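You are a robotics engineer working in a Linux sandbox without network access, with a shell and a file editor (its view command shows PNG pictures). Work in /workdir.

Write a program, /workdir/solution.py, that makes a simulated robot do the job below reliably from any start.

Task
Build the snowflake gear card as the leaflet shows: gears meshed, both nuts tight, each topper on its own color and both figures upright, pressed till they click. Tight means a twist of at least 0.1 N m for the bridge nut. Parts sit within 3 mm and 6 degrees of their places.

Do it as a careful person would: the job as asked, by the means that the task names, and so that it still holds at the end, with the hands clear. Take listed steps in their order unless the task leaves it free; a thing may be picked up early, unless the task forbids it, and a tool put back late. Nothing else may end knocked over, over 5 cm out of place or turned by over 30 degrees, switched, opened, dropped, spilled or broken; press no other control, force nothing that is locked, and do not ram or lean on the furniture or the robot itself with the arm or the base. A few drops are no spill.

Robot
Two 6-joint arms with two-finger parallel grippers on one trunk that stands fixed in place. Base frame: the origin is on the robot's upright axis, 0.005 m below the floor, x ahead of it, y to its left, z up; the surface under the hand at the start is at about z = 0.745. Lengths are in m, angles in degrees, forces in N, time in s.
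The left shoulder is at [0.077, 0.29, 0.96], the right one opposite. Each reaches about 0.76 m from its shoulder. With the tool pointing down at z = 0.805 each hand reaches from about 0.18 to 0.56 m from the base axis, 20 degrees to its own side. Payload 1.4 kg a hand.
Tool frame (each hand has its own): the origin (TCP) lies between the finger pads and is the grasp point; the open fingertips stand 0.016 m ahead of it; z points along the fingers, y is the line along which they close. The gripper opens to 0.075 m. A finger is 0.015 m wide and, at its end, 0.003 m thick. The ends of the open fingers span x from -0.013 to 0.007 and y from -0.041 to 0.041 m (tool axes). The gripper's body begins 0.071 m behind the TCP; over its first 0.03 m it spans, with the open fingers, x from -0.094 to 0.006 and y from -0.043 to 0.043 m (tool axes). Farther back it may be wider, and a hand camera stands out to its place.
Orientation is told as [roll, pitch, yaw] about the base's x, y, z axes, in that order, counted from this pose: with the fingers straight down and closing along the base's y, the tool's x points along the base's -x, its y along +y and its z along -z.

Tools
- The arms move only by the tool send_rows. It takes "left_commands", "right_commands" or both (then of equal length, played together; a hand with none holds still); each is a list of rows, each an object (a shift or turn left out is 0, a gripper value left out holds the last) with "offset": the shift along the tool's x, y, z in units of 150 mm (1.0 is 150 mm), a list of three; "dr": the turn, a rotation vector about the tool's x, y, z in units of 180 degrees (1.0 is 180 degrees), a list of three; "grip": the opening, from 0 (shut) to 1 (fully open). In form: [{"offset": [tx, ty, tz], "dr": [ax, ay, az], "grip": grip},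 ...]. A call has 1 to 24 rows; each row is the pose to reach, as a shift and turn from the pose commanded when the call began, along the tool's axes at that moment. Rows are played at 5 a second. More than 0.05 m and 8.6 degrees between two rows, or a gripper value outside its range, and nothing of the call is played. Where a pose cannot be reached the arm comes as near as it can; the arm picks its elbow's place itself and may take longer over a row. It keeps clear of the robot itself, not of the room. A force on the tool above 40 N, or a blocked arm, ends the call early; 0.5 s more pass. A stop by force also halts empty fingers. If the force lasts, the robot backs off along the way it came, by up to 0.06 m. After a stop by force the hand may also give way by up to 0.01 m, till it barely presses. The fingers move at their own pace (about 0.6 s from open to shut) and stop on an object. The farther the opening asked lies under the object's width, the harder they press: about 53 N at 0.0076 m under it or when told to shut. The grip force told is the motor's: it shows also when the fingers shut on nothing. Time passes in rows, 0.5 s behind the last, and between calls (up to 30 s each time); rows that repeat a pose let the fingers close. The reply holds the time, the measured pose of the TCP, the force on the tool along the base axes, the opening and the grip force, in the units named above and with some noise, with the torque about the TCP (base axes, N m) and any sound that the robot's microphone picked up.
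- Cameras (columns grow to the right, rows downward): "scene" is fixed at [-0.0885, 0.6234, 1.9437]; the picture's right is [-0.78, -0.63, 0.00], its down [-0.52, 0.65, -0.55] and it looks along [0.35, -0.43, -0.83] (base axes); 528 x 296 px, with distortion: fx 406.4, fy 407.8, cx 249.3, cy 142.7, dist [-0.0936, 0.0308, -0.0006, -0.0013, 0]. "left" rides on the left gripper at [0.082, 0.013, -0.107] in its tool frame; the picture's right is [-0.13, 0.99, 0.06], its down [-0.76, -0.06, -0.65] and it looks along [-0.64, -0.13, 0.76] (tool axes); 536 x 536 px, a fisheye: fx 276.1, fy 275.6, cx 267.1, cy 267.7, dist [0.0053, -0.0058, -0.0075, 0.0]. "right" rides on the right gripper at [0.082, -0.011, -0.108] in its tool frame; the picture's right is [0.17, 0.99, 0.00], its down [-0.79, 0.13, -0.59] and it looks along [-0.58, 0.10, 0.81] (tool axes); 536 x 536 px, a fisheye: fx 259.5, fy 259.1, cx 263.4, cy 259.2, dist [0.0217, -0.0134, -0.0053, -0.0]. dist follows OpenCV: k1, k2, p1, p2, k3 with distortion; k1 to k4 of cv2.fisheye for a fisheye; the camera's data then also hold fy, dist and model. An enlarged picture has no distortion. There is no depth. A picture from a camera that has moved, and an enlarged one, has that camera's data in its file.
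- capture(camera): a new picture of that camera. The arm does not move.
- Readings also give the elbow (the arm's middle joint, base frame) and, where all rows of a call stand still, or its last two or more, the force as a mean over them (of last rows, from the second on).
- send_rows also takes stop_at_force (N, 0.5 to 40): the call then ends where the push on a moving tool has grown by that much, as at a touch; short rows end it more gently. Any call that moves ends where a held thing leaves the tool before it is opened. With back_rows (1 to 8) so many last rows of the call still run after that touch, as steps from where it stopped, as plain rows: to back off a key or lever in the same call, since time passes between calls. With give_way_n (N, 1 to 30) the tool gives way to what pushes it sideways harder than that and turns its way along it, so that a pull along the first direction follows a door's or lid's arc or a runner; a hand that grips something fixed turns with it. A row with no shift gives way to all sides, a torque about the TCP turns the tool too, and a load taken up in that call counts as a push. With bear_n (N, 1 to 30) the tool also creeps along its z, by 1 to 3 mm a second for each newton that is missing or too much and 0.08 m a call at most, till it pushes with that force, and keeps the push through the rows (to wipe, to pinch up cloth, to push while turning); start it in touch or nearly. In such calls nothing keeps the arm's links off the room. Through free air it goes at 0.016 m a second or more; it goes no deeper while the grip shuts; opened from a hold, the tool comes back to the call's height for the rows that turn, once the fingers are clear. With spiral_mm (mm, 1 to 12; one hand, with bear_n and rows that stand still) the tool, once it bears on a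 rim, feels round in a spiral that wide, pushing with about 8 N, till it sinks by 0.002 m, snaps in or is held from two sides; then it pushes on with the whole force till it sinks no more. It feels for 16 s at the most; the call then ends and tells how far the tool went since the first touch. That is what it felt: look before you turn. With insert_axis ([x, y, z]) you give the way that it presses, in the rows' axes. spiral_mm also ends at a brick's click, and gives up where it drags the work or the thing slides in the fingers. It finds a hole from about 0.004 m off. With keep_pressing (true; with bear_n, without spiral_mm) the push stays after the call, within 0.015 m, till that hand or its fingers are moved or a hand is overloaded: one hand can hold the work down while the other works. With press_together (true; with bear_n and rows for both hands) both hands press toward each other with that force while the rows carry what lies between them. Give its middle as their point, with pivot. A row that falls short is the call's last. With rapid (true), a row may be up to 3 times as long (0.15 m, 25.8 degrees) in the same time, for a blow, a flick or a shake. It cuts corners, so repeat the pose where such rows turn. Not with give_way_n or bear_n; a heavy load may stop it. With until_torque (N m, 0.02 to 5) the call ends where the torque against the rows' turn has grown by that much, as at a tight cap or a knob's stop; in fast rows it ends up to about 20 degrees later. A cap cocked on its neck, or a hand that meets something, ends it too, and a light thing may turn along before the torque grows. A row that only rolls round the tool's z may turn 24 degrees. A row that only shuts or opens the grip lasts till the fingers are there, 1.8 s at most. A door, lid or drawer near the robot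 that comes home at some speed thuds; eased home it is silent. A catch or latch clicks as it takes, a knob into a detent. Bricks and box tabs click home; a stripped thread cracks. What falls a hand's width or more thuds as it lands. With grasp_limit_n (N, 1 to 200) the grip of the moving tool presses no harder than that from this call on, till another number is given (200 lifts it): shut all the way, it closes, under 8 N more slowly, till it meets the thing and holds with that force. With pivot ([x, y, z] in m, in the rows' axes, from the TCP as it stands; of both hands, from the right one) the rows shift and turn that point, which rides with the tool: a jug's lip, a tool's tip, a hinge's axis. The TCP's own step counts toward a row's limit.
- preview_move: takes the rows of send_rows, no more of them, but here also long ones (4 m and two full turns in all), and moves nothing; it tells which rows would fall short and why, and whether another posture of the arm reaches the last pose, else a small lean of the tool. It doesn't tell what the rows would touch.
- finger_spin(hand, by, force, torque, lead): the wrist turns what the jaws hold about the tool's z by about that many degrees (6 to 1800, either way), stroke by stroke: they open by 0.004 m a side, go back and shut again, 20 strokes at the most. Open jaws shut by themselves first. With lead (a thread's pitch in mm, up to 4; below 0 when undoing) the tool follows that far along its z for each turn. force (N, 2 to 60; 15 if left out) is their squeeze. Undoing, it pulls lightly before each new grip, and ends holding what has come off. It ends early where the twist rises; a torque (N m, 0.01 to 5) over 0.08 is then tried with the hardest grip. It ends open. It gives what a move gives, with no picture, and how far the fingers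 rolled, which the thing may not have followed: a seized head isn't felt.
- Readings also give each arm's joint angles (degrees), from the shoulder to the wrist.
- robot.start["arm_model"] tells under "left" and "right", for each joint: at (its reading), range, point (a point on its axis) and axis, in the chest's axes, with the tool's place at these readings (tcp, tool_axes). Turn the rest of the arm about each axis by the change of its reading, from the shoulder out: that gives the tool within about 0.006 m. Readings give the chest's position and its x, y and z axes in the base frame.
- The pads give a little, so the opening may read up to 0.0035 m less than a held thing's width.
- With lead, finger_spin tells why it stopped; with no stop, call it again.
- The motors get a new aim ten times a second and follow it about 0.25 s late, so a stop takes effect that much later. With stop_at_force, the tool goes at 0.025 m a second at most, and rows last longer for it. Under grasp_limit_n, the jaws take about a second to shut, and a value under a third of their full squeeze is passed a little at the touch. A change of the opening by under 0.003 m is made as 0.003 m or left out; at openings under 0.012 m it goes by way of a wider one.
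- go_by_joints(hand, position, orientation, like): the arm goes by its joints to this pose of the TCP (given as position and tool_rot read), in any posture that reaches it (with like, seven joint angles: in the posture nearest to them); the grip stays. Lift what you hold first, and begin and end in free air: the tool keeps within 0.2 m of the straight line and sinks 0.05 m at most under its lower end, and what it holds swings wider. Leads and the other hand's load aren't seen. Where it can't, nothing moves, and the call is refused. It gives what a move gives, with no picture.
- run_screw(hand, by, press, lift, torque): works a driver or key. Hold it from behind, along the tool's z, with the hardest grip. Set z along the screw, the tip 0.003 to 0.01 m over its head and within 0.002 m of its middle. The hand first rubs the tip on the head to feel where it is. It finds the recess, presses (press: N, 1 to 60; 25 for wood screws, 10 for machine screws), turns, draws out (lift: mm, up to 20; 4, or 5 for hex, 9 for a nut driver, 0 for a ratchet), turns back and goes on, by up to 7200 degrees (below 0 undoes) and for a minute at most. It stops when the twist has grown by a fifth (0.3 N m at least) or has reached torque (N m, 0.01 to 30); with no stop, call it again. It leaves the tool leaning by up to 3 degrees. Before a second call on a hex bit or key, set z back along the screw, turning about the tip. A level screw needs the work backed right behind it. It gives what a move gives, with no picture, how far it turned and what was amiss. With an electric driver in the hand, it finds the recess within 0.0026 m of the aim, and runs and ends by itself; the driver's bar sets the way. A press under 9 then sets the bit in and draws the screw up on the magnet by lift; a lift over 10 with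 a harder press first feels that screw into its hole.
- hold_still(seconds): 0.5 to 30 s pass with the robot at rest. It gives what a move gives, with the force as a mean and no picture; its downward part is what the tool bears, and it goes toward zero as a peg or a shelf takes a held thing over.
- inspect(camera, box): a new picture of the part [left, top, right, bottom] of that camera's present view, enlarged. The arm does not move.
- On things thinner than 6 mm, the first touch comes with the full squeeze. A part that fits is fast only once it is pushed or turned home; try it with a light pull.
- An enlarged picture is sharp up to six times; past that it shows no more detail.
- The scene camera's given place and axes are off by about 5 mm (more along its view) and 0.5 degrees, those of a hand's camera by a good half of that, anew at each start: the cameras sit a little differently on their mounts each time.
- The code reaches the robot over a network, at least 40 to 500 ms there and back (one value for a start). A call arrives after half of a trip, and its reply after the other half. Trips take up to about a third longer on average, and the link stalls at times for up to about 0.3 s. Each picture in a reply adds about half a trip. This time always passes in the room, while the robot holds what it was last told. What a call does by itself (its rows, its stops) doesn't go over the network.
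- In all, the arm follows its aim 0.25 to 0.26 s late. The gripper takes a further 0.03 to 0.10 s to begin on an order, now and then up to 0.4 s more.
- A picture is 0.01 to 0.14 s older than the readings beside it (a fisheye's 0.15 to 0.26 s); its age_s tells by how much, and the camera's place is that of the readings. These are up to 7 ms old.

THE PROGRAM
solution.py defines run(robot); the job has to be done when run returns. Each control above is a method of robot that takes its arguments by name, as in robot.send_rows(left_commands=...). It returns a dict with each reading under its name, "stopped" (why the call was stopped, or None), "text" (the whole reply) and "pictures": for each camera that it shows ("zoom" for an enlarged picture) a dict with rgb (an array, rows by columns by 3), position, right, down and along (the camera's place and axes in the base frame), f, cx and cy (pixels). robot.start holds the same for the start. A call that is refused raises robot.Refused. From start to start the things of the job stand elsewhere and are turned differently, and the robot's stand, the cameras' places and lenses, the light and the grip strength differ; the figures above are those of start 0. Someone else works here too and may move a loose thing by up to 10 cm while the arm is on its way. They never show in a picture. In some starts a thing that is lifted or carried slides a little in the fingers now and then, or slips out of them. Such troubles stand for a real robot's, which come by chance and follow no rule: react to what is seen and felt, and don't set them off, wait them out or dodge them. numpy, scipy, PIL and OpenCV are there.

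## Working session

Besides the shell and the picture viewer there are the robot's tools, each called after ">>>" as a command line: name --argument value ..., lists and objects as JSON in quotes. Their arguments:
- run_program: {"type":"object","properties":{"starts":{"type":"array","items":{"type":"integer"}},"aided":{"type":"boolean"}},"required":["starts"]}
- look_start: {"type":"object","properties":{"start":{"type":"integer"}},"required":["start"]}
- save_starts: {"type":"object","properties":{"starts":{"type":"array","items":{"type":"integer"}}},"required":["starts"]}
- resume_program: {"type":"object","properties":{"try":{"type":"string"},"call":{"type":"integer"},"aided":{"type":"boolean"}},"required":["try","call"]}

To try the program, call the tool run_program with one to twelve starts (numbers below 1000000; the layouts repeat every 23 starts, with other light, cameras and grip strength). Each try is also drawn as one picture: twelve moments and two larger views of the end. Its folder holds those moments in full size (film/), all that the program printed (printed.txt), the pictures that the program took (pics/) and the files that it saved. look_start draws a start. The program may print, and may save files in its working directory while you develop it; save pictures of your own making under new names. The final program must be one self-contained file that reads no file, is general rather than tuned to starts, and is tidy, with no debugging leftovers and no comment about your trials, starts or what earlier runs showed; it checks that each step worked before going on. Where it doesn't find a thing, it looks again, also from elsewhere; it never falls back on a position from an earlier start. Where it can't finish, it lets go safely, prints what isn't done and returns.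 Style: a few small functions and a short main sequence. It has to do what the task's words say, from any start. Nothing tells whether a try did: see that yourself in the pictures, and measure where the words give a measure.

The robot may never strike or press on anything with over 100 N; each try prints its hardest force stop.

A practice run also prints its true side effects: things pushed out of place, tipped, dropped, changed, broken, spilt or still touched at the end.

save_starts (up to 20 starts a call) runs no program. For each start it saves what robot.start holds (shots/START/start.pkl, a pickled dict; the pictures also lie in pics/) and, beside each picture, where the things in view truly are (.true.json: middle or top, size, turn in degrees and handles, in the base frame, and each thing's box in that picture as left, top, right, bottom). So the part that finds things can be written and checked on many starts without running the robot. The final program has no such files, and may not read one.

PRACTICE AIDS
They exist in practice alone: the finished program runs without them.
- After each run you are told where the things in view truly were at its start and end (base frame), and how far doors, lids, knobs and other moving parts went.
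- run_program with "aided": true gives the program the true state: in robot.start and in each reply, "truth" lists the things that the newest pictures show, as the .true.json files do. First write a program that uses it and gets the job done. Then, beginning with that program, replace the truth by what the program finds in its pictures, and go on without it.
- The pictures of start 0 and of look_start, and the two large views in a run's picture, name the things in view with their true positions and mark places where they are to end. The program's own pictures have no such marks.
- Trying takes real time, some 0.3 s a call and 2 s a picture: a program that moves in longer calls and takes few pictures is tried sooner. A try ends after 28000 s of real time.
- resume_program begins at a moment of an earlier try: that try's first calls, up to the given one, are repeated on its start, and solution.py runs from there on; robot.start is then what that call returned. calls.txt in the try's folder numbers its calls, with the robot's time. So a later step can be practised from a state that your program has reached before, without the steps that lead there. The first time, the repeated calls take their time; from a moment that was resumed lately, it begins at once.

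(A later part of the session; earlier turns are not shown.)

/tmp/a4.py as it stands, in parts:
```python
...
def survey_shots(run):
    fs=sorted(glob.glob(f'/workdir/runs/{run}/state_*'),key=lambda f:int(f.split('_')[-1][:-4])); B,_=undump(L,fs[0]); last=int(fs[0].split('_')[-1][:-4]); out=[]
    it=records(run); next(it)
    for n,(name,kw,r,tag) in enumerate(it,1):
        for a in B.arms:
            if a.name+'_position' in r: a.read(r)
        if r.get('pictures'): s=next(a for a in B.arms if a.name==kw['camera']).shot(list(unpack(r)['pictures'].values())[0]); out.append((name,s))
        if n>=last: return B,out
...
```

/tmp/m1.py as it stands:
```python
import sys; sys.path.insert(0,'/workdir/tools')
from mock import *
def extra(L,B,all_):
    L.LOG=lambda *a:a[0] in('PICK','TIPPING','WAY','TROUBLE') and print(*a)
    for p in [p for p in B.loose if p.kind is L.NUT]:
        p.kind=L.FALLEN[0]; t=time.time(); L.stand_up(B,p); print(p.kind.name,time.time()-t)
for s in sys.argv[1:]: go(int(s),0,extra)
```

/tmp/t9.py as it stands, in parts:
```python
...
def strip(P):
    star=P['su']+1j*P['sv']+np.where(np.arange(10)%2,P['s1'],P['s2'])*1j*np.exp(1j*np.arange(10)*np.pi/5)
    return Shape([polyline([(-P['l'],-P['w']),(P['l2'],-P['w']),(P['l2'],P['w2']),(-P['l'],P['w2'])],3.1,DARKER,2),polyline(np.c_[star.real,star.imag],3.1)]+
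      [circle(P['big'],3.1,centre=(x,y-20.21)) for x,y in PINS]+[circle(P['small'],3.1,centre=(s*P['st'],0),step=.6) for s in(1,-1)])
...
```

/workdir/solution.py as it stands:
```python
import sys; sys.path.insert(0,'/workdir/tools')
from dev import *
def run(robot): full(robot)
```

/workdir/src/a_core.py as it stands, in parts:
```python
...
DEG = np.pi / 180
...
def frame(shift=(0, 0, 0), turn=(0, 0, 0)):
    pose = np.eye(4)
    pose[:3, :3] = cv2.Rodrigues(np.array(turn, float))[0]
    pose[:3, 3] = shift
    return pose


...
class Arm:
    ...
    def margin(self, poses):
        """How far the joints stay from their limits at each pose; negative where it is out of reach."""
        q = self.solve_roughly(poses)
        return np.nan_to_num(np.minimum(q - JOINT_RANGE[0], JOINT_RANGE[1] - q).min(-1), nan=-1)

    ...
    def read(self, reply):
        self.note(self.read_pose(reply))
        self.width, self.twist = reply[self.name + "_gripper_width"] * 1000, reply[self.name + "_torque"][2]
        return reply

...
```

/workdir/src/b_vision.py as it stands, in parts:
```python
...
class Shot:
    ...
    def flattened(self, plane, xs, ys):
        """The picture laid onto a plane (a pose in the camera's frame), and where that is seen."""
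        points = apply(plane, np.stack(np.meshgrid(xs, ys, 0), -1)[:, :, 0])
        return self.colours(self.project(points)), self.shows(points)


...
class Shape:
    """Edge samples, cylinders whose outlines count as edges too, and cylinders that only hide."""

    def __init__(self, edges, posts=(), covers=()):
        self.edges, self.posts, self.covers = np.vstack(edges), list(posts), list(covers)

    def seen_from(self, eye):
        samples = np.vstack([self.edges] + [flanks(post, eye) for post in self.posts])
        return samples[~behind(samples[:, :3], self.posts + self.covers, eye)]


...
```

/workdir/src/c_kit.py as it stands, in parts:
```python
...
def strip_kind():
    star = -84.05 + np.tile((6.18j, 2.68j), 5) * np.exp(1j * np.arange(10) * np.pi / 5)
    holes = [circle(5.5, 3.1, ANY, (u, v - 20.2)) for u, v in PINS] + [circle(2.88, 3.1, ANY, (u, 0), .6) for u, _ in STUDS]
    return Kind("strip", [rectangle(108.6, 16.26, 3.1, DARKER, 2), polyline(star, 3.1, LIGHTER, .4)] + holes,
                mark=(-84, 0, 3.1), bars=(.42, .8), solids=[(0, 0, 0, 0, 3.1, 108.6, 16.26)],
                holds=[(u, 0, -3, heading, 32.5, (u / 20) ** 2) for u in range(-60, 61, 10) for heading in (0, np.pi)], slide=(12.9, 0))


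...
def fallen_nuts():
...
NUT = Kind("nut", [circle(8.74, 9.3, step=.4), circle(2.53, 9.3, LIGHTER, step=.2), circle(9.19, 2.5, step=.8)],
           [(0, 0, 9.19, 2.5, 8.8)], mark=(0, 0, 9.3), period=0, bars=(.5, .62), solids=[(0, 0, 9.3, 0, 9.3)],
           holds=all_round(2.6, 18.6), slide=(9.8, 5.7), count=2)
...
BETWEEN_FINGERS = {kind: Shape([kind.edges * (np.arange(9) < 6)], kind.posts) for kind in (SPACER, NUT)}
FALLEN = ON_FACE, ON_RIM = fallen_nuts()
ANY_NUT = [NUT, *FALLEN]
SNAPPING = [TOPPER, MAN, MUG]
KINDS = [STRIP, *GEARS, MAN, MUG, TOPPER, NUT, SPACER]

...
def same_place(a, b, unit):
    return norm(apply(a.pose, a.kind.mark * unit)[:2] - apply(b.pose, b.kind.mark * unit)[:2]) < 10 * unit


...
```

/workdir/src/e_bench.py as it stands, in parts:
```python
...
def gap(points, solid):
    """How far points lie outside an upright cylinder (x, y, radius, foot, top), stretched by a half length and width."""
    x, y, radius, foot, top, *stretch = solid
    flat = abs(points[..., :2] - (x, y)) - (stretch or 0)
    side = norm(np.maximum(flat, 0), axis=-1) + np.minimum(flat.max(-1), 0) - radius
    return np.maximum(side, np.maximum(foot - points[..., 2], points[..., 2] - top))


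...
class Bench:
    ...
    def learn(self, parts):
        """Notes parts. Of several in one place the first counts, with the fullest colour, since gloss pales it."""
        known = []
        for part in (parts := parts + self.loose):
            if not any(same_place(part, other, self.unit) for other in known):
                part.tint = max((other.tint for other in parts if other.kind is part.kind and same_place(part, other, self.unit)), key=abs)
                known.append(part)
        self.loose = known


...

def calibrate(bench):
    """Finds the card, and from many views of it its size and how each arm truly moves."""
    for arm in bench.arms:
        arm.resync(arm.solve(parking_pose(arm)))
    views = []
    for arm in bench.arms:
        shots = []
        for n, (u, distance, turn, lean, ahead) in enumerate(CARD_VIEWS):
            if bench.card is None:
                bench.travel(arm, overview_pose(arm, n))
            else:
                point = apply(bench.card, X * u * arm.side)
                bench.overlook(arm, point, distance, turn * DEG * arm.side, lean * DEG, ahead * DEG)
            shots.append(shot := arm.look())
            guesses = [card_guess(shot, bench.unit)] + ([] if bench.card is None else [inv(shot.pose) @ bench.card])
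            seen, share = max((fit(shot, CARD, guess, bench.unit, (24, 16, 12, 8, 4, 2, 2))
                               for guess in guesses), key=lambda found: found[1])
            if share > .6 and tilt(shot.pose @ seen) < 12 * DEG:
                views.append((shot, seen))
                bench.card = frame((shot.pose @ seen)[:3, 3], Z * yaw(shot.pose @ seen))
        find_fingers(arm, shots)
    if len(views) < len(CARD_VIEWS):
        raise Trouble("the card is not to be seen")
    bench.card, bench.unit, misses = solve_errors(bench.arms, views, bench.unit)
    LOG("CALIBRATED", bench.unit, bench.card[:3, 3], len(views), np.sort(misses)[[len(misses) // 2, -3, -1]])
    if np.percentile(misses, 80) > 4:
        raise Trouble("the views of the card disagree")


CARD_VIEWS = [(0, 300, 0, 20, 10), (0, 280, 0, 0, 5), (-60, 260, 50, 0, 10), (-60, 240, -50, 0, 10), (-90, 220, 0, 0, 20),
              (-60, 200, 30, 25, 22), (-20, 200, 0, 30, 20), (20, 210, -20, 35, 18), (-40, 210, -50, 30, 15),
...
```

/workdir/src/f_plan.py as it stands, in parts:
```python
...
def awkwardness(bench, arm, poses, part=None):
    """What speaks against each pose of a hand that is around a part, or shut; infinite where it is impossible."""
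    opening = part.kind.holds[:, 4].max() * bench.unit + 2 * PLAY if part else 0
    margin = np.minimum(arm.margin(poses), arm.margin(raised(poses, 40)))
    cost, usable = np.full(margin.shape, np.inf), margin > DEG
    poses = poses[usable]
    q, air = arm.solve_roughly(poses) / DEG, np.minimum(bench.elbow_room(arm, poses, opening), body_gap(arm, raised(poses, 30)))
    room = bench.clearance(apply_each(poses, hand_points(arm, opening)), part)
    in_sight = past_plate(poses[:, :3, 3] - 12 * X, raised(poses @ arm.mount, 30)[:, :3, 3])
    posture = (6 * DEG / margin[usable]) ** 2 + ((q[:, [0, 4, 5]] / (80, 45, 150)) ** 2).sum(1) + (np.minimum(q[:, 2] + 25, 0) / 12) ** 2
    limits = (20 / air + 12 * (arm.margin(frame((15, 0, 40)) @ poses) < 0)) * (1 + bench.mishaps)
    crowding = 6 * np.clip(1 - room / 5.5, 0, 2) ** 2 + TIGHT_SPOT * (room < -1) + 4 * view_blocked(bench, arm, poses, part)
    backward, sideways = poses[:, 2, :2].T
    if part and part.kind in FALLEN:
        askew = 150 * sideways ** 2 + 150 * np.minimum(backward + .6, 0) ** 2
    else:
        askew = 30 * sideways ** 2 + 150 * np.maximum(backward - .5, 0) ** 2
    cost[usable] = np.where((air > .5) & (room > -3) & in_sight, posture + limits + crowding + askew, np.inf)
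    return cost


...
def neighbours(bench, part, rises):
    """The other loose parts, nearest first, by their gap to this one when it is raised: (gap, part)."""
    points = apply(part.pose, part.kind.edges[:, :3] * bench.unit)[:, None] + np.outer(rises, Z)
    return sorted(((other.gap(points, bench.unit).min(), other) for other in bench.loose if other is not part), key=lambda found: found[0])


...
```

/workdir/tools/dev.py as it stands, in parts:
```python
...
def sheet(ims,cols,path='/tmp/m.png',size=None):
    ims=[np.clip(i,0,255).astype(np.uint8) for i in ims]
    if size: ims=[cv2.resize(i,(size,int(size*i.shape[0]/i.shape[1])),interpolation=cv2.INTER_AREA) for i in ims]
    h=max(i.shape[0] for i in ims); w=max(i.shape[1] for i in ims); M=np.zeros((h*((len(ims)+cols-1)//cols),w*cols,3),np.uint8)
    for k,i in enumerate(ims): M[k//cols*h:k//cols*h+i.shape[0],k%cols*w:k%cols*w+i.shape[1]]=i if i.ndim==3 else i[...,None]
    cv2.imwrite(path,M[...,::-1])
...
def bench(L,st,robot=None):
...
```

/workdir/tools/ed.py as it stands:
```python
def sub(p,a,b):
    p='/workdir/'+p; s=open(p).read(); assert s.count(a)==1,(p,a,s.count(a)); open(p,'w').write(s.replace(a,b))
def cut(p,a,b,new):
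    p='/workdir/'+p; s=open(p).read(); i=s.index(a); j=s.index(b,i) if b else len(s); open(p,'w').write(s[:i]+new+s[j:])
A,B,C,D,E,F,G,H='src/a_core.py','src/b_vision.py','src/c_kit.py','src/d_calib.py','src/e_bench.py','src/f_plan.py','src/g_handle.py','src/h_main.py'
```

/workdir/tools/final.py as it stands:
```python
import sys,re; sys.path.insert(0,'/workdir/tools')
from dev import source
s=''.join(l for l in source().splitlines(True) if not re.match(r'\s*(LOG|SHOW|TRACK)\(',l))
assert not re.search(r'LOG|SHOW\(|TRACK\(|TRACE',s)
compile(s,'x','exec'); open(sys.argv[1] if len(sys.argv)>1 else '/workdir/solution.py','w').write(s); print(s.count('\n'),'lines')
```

```bash
cd /workdir && cat src/d_calib.py; for r in runs/042*; do echo -n "${r##*start}: "; awk '/torque grew/{f=1} f&&/ at /{t=$NF} f&&/  nut /{gsub(/[][]/," "); printf "twist %s h %s | ", t, $6; f=0} /heard: snap/{n++} END{print n" snaps"}' $r/log.txt; done
```

```text
# ---------------------------------------------------------------- calibration

FINGER_OUTLINE = [[(6.5, 21.2, -46.7), (6.5, 9.5, -18.7)], [(6.5, 6.6, -8.7), (6.5, 3, 11.3)],
                  [(6.5, 2.2, 13.9), (6.5, 1, 13.9)], [(4.5, .1, 14.3), (-.5, .1, 14.3)],
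                  [(-4.5, -.7, 11.3), (-29.5, -.65, -22.7)]]
USUAL_ERRORS = np.array([[0, -1, -.5, 0, 0, 0], [0, .9, 1.1, 1.2, 1.8, 0], [-.17, 0, 0, 0, -.07, -.05]]) * DEG
ERROR_SPREAD = np.array([[1, .7, .7, 3, 2, 2], [.1, .4, .5, .6, .6, .1], [.03, .03, .03, .05, .03, .03]]) * DEG


def find_fingers(arm, shots):
    """Corrects the camera's place on the hand by the open fingers, which stand still in all pictures."""
    blend = Shot(arm.robot.start["pictures"][arm.name], arm)
    blend.rgb = np.mean([shot.rgb for shot in shots], 0).astype(np.uint8)
    fingers = Shape([polyline((np.add(line, Y * arm.width / 2) * (1, side, 1))[::side], change=LIGHTER,
                              step=norm(np.subtract(*line)) / 14, closed=False)
                     for line in FINGER_OUTLINE for side in (1, -1)])
    fits = [fit(blend, fingers, frame(shift) @ inv(arm.told_mount), 1, (14, 10, 6, 4, 2, 2), (6, 6, 6, 1e-4, 1e-4, 1e-4), True)
            for shift in itertools.product((-4, 4), (-4, 0, 4), [0])]
    arm.mount = inv(max(fits, key=lambda found: found[1])[0])


def set_errors(arm, mount, x):
    """Gives the arm the errors x, each counted in its usual spread."""
    arm.errors, arm.drift = USUAL_ERRORS + ERROR_SPREAD * x[:18].reshape(3, 6), np.zeros(3)
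    arm.drift = (arm.chain(MID_POSTURE, False) - arm.true_pose(MID_POSTURE))[:3, 3] + 5 * x[18:21]
    arm.mount, arm.fade = frame(turn=x[21:24] * .3 * DEG) @ mount, 48 * np.exp(x[24] / 4)


def solve_errors(arms, views, unit):
    """Fits the arms' errors, the card's pose and its size to views (shot, card's pose in the camera's frame)."""
    mounts, first = [arm.mount for arm in arms], views[0][0].pose @ views[0][1]

    def card(x):
        return frame(first[:3, 3] + 5 * x[:3], Z * (yaw(first) + x[3] * DEG))

    @functools.lru_cache(4)
    def arm_misses(n, x):
        set_errors(arms[n], mounts[n], (x := np.array(x))[5:])
        gaps = inv(card(x)) @ [shot.pose @ frame(seen[:3, 3] * x[4] / 100) @ seen for shot, seen in views if shot.arm is arms[n]]
        return np.c_[gaps[:, :3, 3] / .6, Rotation.from_matrix(gaps[:, :3, :3]).as_rotvec() / (.15 * DEG)]

    def misses(x):
        return np.vstack([arm_misses(n, (*x[:5], *own)) for n, own in enumerate(x[5:].reshape(2, -1))])

    x = np.zeros(55)
    for loss, scale in (("soft_l1", 20), ("cauchy", 3)):
        x = optimize.least_squares(lambda x: np.r_[misses(x).ravel(), x[5:]], x, loss=loss, f_scale=scale,
                                   max_nfev=15, ftol=.003, x_scale=10).x
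    arm_misses.cache_clear()
    return card(x), unit * (1 + x[4] / 100), norm(misses(x)[:, :3], axis=1) * .6


128: twist 0.31 h 0.26 | twist 0.32 h 0.39 | 8 snaps
129: twist 0.28 h 0.15 | twist 0.28 h 0.36 | 8 snaps
130: twist 0.36 h 0.55 | twist 0.29 h 0.41 | 8 snaps
131: twist 0.29 h 0.53 | twist 0.31 h 0.57 | 8 snaps
132: twist 0.27 h 0.57 | twist 0.35 h 0.22 | 8 snaps
133: twist 0.27 h 0.26 | twist 0.26 h 0.41 | 8 snaps
134: twist 0.28 h 0.54 | twist 0.3 h -0.09 | 8 snaps
135: twist 0.27 h 0.48 | twist 0.34 h 0.49 | 8 snaps
136: twist 0.28 h 0.3 | twist 0.3 h 0.52 | 8 snaps
137: twist -0.02 h 0.54 | twist 0.32 h 0.42 | twist 0.3 h 0.31 | 8 snaps
138: twist 0.31 h 0.7 | twist 0.33 h 0.51 | 8 snaps
142: twist 0.28 h 0.61 | twist 0.36 h 0.24 | 8 snaps
```

```bash
cd /workdir && python tools/final.py /tmp/final.py && python - <<'E'
import ast,re,collections
s=open('/tmp/final.py').read(); t=ast.parse(s)
names=collections.Counter(re.findall(r'[A-Za-z_]\w*',re.sub(r'""".*?"""|#[^\n]*','',s,flags=re.S)))
defs=[n.name for n in ast.walk(t) if isinstance(n,(ast.FunctionDef,ast.ClassDef))]+[x.id for n in t.body if isinstance(n,ast.Assign) for tg in n.targets for x in ast.walk(tg) if isinstance(x,ast.Name)]+[a.asname or a.name for n in t.body if isinstance(n,(ast.Import,ast.ImportFrom)) for a in n.names]
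print('unused',[d for d in defs if names[d]<2])
for f in ast.walk(t):
    if isinstance(f,ast.FunctionDef):
        st={x.id for x in ast.walk(f) if isinstance(x,ast.Name) and isinstance(x.ctx,ast.Store)}|{a.arg for a in f.args.args+f.args.kwonlyargs}; ld={x.id for x in ast.walk(f) if isinstance(x,ast.Name) and isinstance(x.ctx,ast.Load)}
        if st-ld-{'_','self'}: print(f.name,st-ld-{'_','self'})
at=collections.Counter(x.attr for x in ast.walk(t) if isinstance(x,ast.Attribute) and isinstance(x.ctx,ast.Load))
print('attrs',{x.attr for x in ast.walk(t) if isinstance(x,ast.Attribute) and isinstance(x.ctx,ast.Store) and not at[x.attr]})
print('longest',sorted((f.end_lineno-f.lineno+1,f.name) for f in ast.walk(t) if isinstance(f,ast.FunctionDef))[-6:])
print('long lines',[(i+1,len(l)) for i,l in enumerate(s.split('\n')) if len(l)>135]); print('blank3',[s[:m.start()].count('\n') for m in re.finditer(r'\n{4,}',s)])
print([ (i+1,l.strip()[:90]) for i,l in enumerate(s.split('\n')) if re.search(r'covers|open\(|start\b',l)])
E
cat > /tmp/a8.py <<'E'
import sys; sys.path.insert(0,'/tmp')
from a4 import *
ims=[]
for run in ('042_start129','042_start137'):
    B,sh=survey_shots(run); foot,half=B.leaflet; face=foot@frame((0,14,0),X*75*DEG); xs=np.arange(-230,230,.66); ys=np.arange(340,-10,-.66)
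    fl=[s.flattened(inv(s.pose)@face,xs,ys) for k,s in sh if k=='capture']; f,seen=max(fl,key=lambda r:r[1].mean()); ims.append(f)
sheet(ims,2)
E
python /tmp/a8.py; ls runs/00[1-4]*/ | head -30
```

```text
1769 lines
unused ['run', 'ON_FACE']
outline {'eye'}
attrs set()
longest [(22, 'solve_errors'), (22, 'track'), (23, 'run_down'), (26, 'calibrate'), (26, 'slide_on'), (28, 'fit')]
long lines [(627, 136), (1062, 139), (1162, 137), (1248, 139)]
blank3 [1114]
[(4, '220 units long); how many millimetres a unit has is measured at the start.'), (106, 'self.q = self.aim = self.joints(self.read_pose(robot.start))'), (107, 'self.read(robot.start)'), (108, 'self.mount = self.told_mount = inv(self.read_pose(robot.start)) @ camera_pose(robot.start['), (297, 'lens = Shot(self.robot.start["pictures"][self.name], self)'), (433, 'def __init__(self, edges, posts=(), covers=()):'), (434, 'self.edges, self.posts, self.covers = np.vstack(edges), list(posts), list(covers)'), (438, 'return samples[~behind(samples[:, :3], self.posts + self.covers, eye)]'), (835, 'blend = Shot(arm.robot.start["pictures"][arm.name], arm)'), (1496, 'if covers := [other for room, other in neighbours(bench, part, range(2, 25, 2)) if room < '), (1497, 'set_aside(bench, covers[0])')]ls: cannot access 'runs/00[1-4]*/': No such file or directory
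```

View /tmp/m.png

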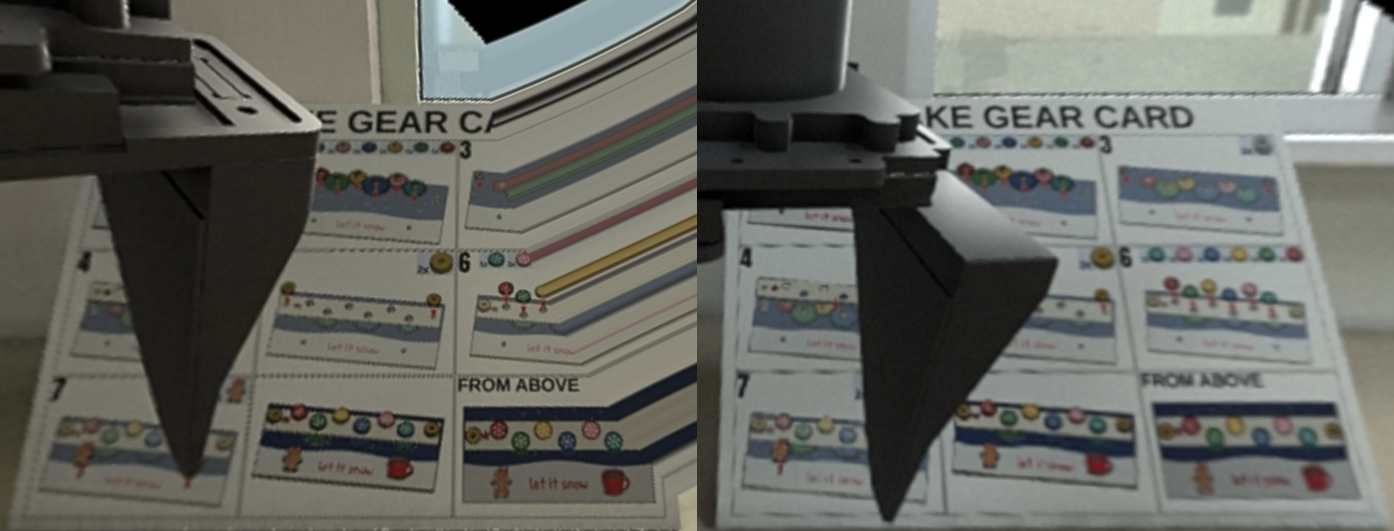

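```bash
cd /workdir && sed -n '627p;1062p;1162p;1248p' /tmp/final.py && grep -n "Shape(" src/*.py | cut -c1-150 && grep -n ON_FACE tools/*.py src/*.py | cut -c1-80; python - <<'E'
import sys; sys.path.insert(0,'/workdir/tools')
from ed import *
sub(B,'''    """Edge samples, cylinders whose outlines count as edges too, and cylinders that only hide."""

    def __init__(self, edges, posts=(), covers=()):
        self.edges, self.posts, self.covers = np.vstack(edges), list(posts), list(covers)
''','''    """Edge samples, and upright cylinders whose outlines count as edges too."""

    def __init__(self, edges, posts=()):
        self.edges, self.posts = np.vstack(edges), posts
''')
sub(B,"self.posts + self.covers","self.posts")
sub(C,"FALLEN = ON_FACE, ON_RIM = fallen_nuts()\nANY_NUT = [NUT, *FALLEN]\n","ON_FACE, ON_RIM = fallen_nuts()\nFALLEN = [ON_FACE, ON_RIM]\nANY_NUT = [NUT, *FALLEN]\n")
s=open(E).read(); i=s.index('CARD_VIEWS = ['); views=s[i:].rstrip()+'\n'; s=s[:i]
s=s.replace('def calibrate(bench):','# mm to the side, distance, turn, lean, and the angle by which the camera looks ahead\n'+views+'\n\ndef calibrate(bench):'); open(E,'w').write(s)
sub(E,'''                part.tint = max((other.tint for other in parts if other.kind is part.kind and same_place(part, other, self.unit)), key=abs)
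''','''                twins = [other for other in parts if other.kind is part.kind and same_place(part, other, self.unit)]
                part.tint = max((twin.tint for twin in twins), key=abs)
''')
sub(F,'''    posture = (6 * DEG / margin[usable]) ** 2 + ((q[:, [0, 4, 5]] / (80, 45, 150)) ** 2).sum(1) + (np.minimum(q[:, 2] + 25, 0) / 12) ** 2
''','''    stretch = (np.minimum(q[:, 2] + 25, 0) / 12) ** 2
    posture = (6 * DEG / margin[usable]) ** 2 + ((q[:, [0, 4, 5]] / (80, 45, 150)) ** 2).sum(1) + stretch
''')
sub(F,'''    return sorted(((other.gap(points, bench.unit).min(), other) for other in bench.loose if other is not part), key=lambda found: found[0])
''','''    gaps = [(other.gap(points, bench.unit).min(), other) for other in bench.loose if other is not part]
    return sorted(gaps, key=lambda found: found[0])
''')
sub(C,'''solids=[(0, 0, 0, 0, 3.1, 108.6, 16.26)],
''','''solids=[(0, 0, 0, 0, 3.1, 108.6, 16.26)], slide=(12.9, 0),
''')
sub(C,"for heading in (0, np.pi)], slide=(12.9, 0))","for heading in (0, np.pi)])")
E
(timeout 550 python tools/mock.py 0.03 129 2>&1 | tail -3 | cut -c1-200) & (timeout 550 python tools/mock.py 0.05 137 2>&1 | tail -3 | cut -c1-200); wait; timeout 200 python /tmp/m1.py 2>&1 | tail -3 | cut -c1-200; python tools/final.py && cp solution.py /tmp/sol_final043.py && grep -n "#" solution.py | grep -v "# -----" | sed -E 's/^([0-9]+):.*(# .*)/\1 \2/' | cut -c1-120
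```

```text
                holds=[(u, 0, -3, heading, 32.5, (u / 20) ** 2) for u in range(-60, 61, 10) for heading in (0, np.pi)], slide=(12.9, 0))
                part.tint = max((other.tint for other in parts if other.kind is part.kind and same_place(part, other, self.unit)), key=abs)
    posture = (6 * DEG / margin[usable]) ** 2 + ((q[:, [0, 4, 5]] / (80, 45, 150)) ** 2).sum(1) + (np.minimum(q[:, 2] + 25, 0) / 12) ** 2
    return sorted(((other.gap(points, bench.unit).min(), other) for other in bench.loose if other is not part), key=lambda found: found[0])
src/c_kit.py:133:    below = Shape([circle(2.55, 0, DARKER, step=.4)] + [circle(tier[2], z) for tier in tiers for z in tier[3:]], tiers)
src/c_kit.py:134:    whole = Shape([np.vstack([below.edges, circle(2.53, 9.3, step=.4)]) * (np.arange(9) < 6)], tiers)
src/c_kit.py:152:BETWEEN_FINGERS = {kind: Shape([kind.edges * (np.arange(9) < 6)], kind.posts) for kind in (SPACER, NUT)}
src/d_calib.py:14:    fingers = Shape([polyline((np.add(line, Y * arm.width / 2) * (1, side, 1))[::side], change=LIGHTER,
src/e_bench.py:125:        return Shape([CARD.edges[~hidden]])
src/c_kit.py:153:FALLEN = ON_FACE, ON_RIM = fallen_nuts()
The card is built.
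129 {'t': 1097.400000000067, 'n': 446, 'h': 7.0, 'tw': 0, 'w': np.float64(38.97178524174022)} ['the part is not in the h']
The card is built.
137 {'t': 1537.400000000146, 'n': 600, 'h': 7.0, 'tw': 0, 'w': np.float64(36.98593676591568)} ['the card is not to be se', 'the part is not where it', 'the part is not in the h', 'the part has moved',
1773 lines
34 # a fit that goes astray may end in a numerical error
91 # N mm per radian
92 # how far a joint trails its command
103 # per joint: offset, flex, backlash
382 # An edge sample is a row of: point, direction along the edge, and the way the colour changes across
383 # it from its left to its right as the camera sees it (zero where any change will do).
667 # Metal mirrors the dark hand over it, so that its hole may look lighter than its top.
924 # built: each fitted part's pose on the card
1087 # mm to the side, distance, turn, lean, and the angle by which the camera looks ahead
1125 # how many of the leans suit a part that lies level
1126 # mm higher, degrees of roll
1127 # mm between each open finger and the part
1128 # mm by which the opening reads less than a held part's width
1129 # the cost of putting a part down and taking it anew
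1130 # the cost of a pose in which the hand may graze something
1423 # the jaws straighten what they hold
1562 # the card has come up with the part
1615 # N on the card
1616 # N m at which a stroke ends
1617 # N m beyond the joints' friction
```

```bash
cd /workdir && cat /tmp/m1.py | head -30; time (timeout 560 python -u /tmp/m1.py 2>&1 | tail -8 | cut -c1-200)
```

```text
import sys; sys.path.insert(0,'/workdir/tools')
from mock import *
def extra(L,B,all_):
    L.LOG=lambda *a:a[0] in('PICK','TIPPING','WAY','TROUBLE') and print(*a)
    for p in [p for p in B.loose if p.kind is L.NUT]:
        p.kind=L.FALLEN[0]; t=time.time(); L.stand_up(B,p); print(p.kind.name,time.time()-t)
for s in sys.argv[1:]: go(int(s),0,extra)
real	0m0.521s
user	0m0.678s
sys	0m0.033s
```

```bash
cd /workdir && timeout 500 python -u /tmp/m1.py 133 2>&1 | tail -8 | cut -c1-160; cmp solution.py /tmp/sol_final043.py && grep -nE "LOG|SHOW\(|TRACK|import|open\(|truth" solution.py
```

```text
TIPPING [10.88 11.33 11.33 11.37] [470.06 437.02 743.67] yaw -149
WAY nut on its face 10.9 inf
PICK nut on its face None 10.9 left lean 35 roll 0 [258.79 -27.15 743.82]
TIPPING [3.1  4.21 4.23 5.36] [321.55 373.43 743.67] yaw -179
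WAY nut on its rim 3.1 inf
PICK nut on its rim None 3.1 left lean 20 roll 0 [470.06 437.02 743.67]
nut 56.015666246414185
133 {'t': 204.699999999998, 'n': 57, 'h': 7.0, 'tw': 0, 'w': np.float64(23.44151315829281)} []
6:import contextlib
7:import functools
8:import itertools
9:import re
11:import cv2
12:import numpy as np
13:from numpy.linalg import inv, norm
14:from scipy import fft, ndimage, optimize
15:from scipy.spatial import KDTree
16:from scipy.spatial.transform import Rotation
```

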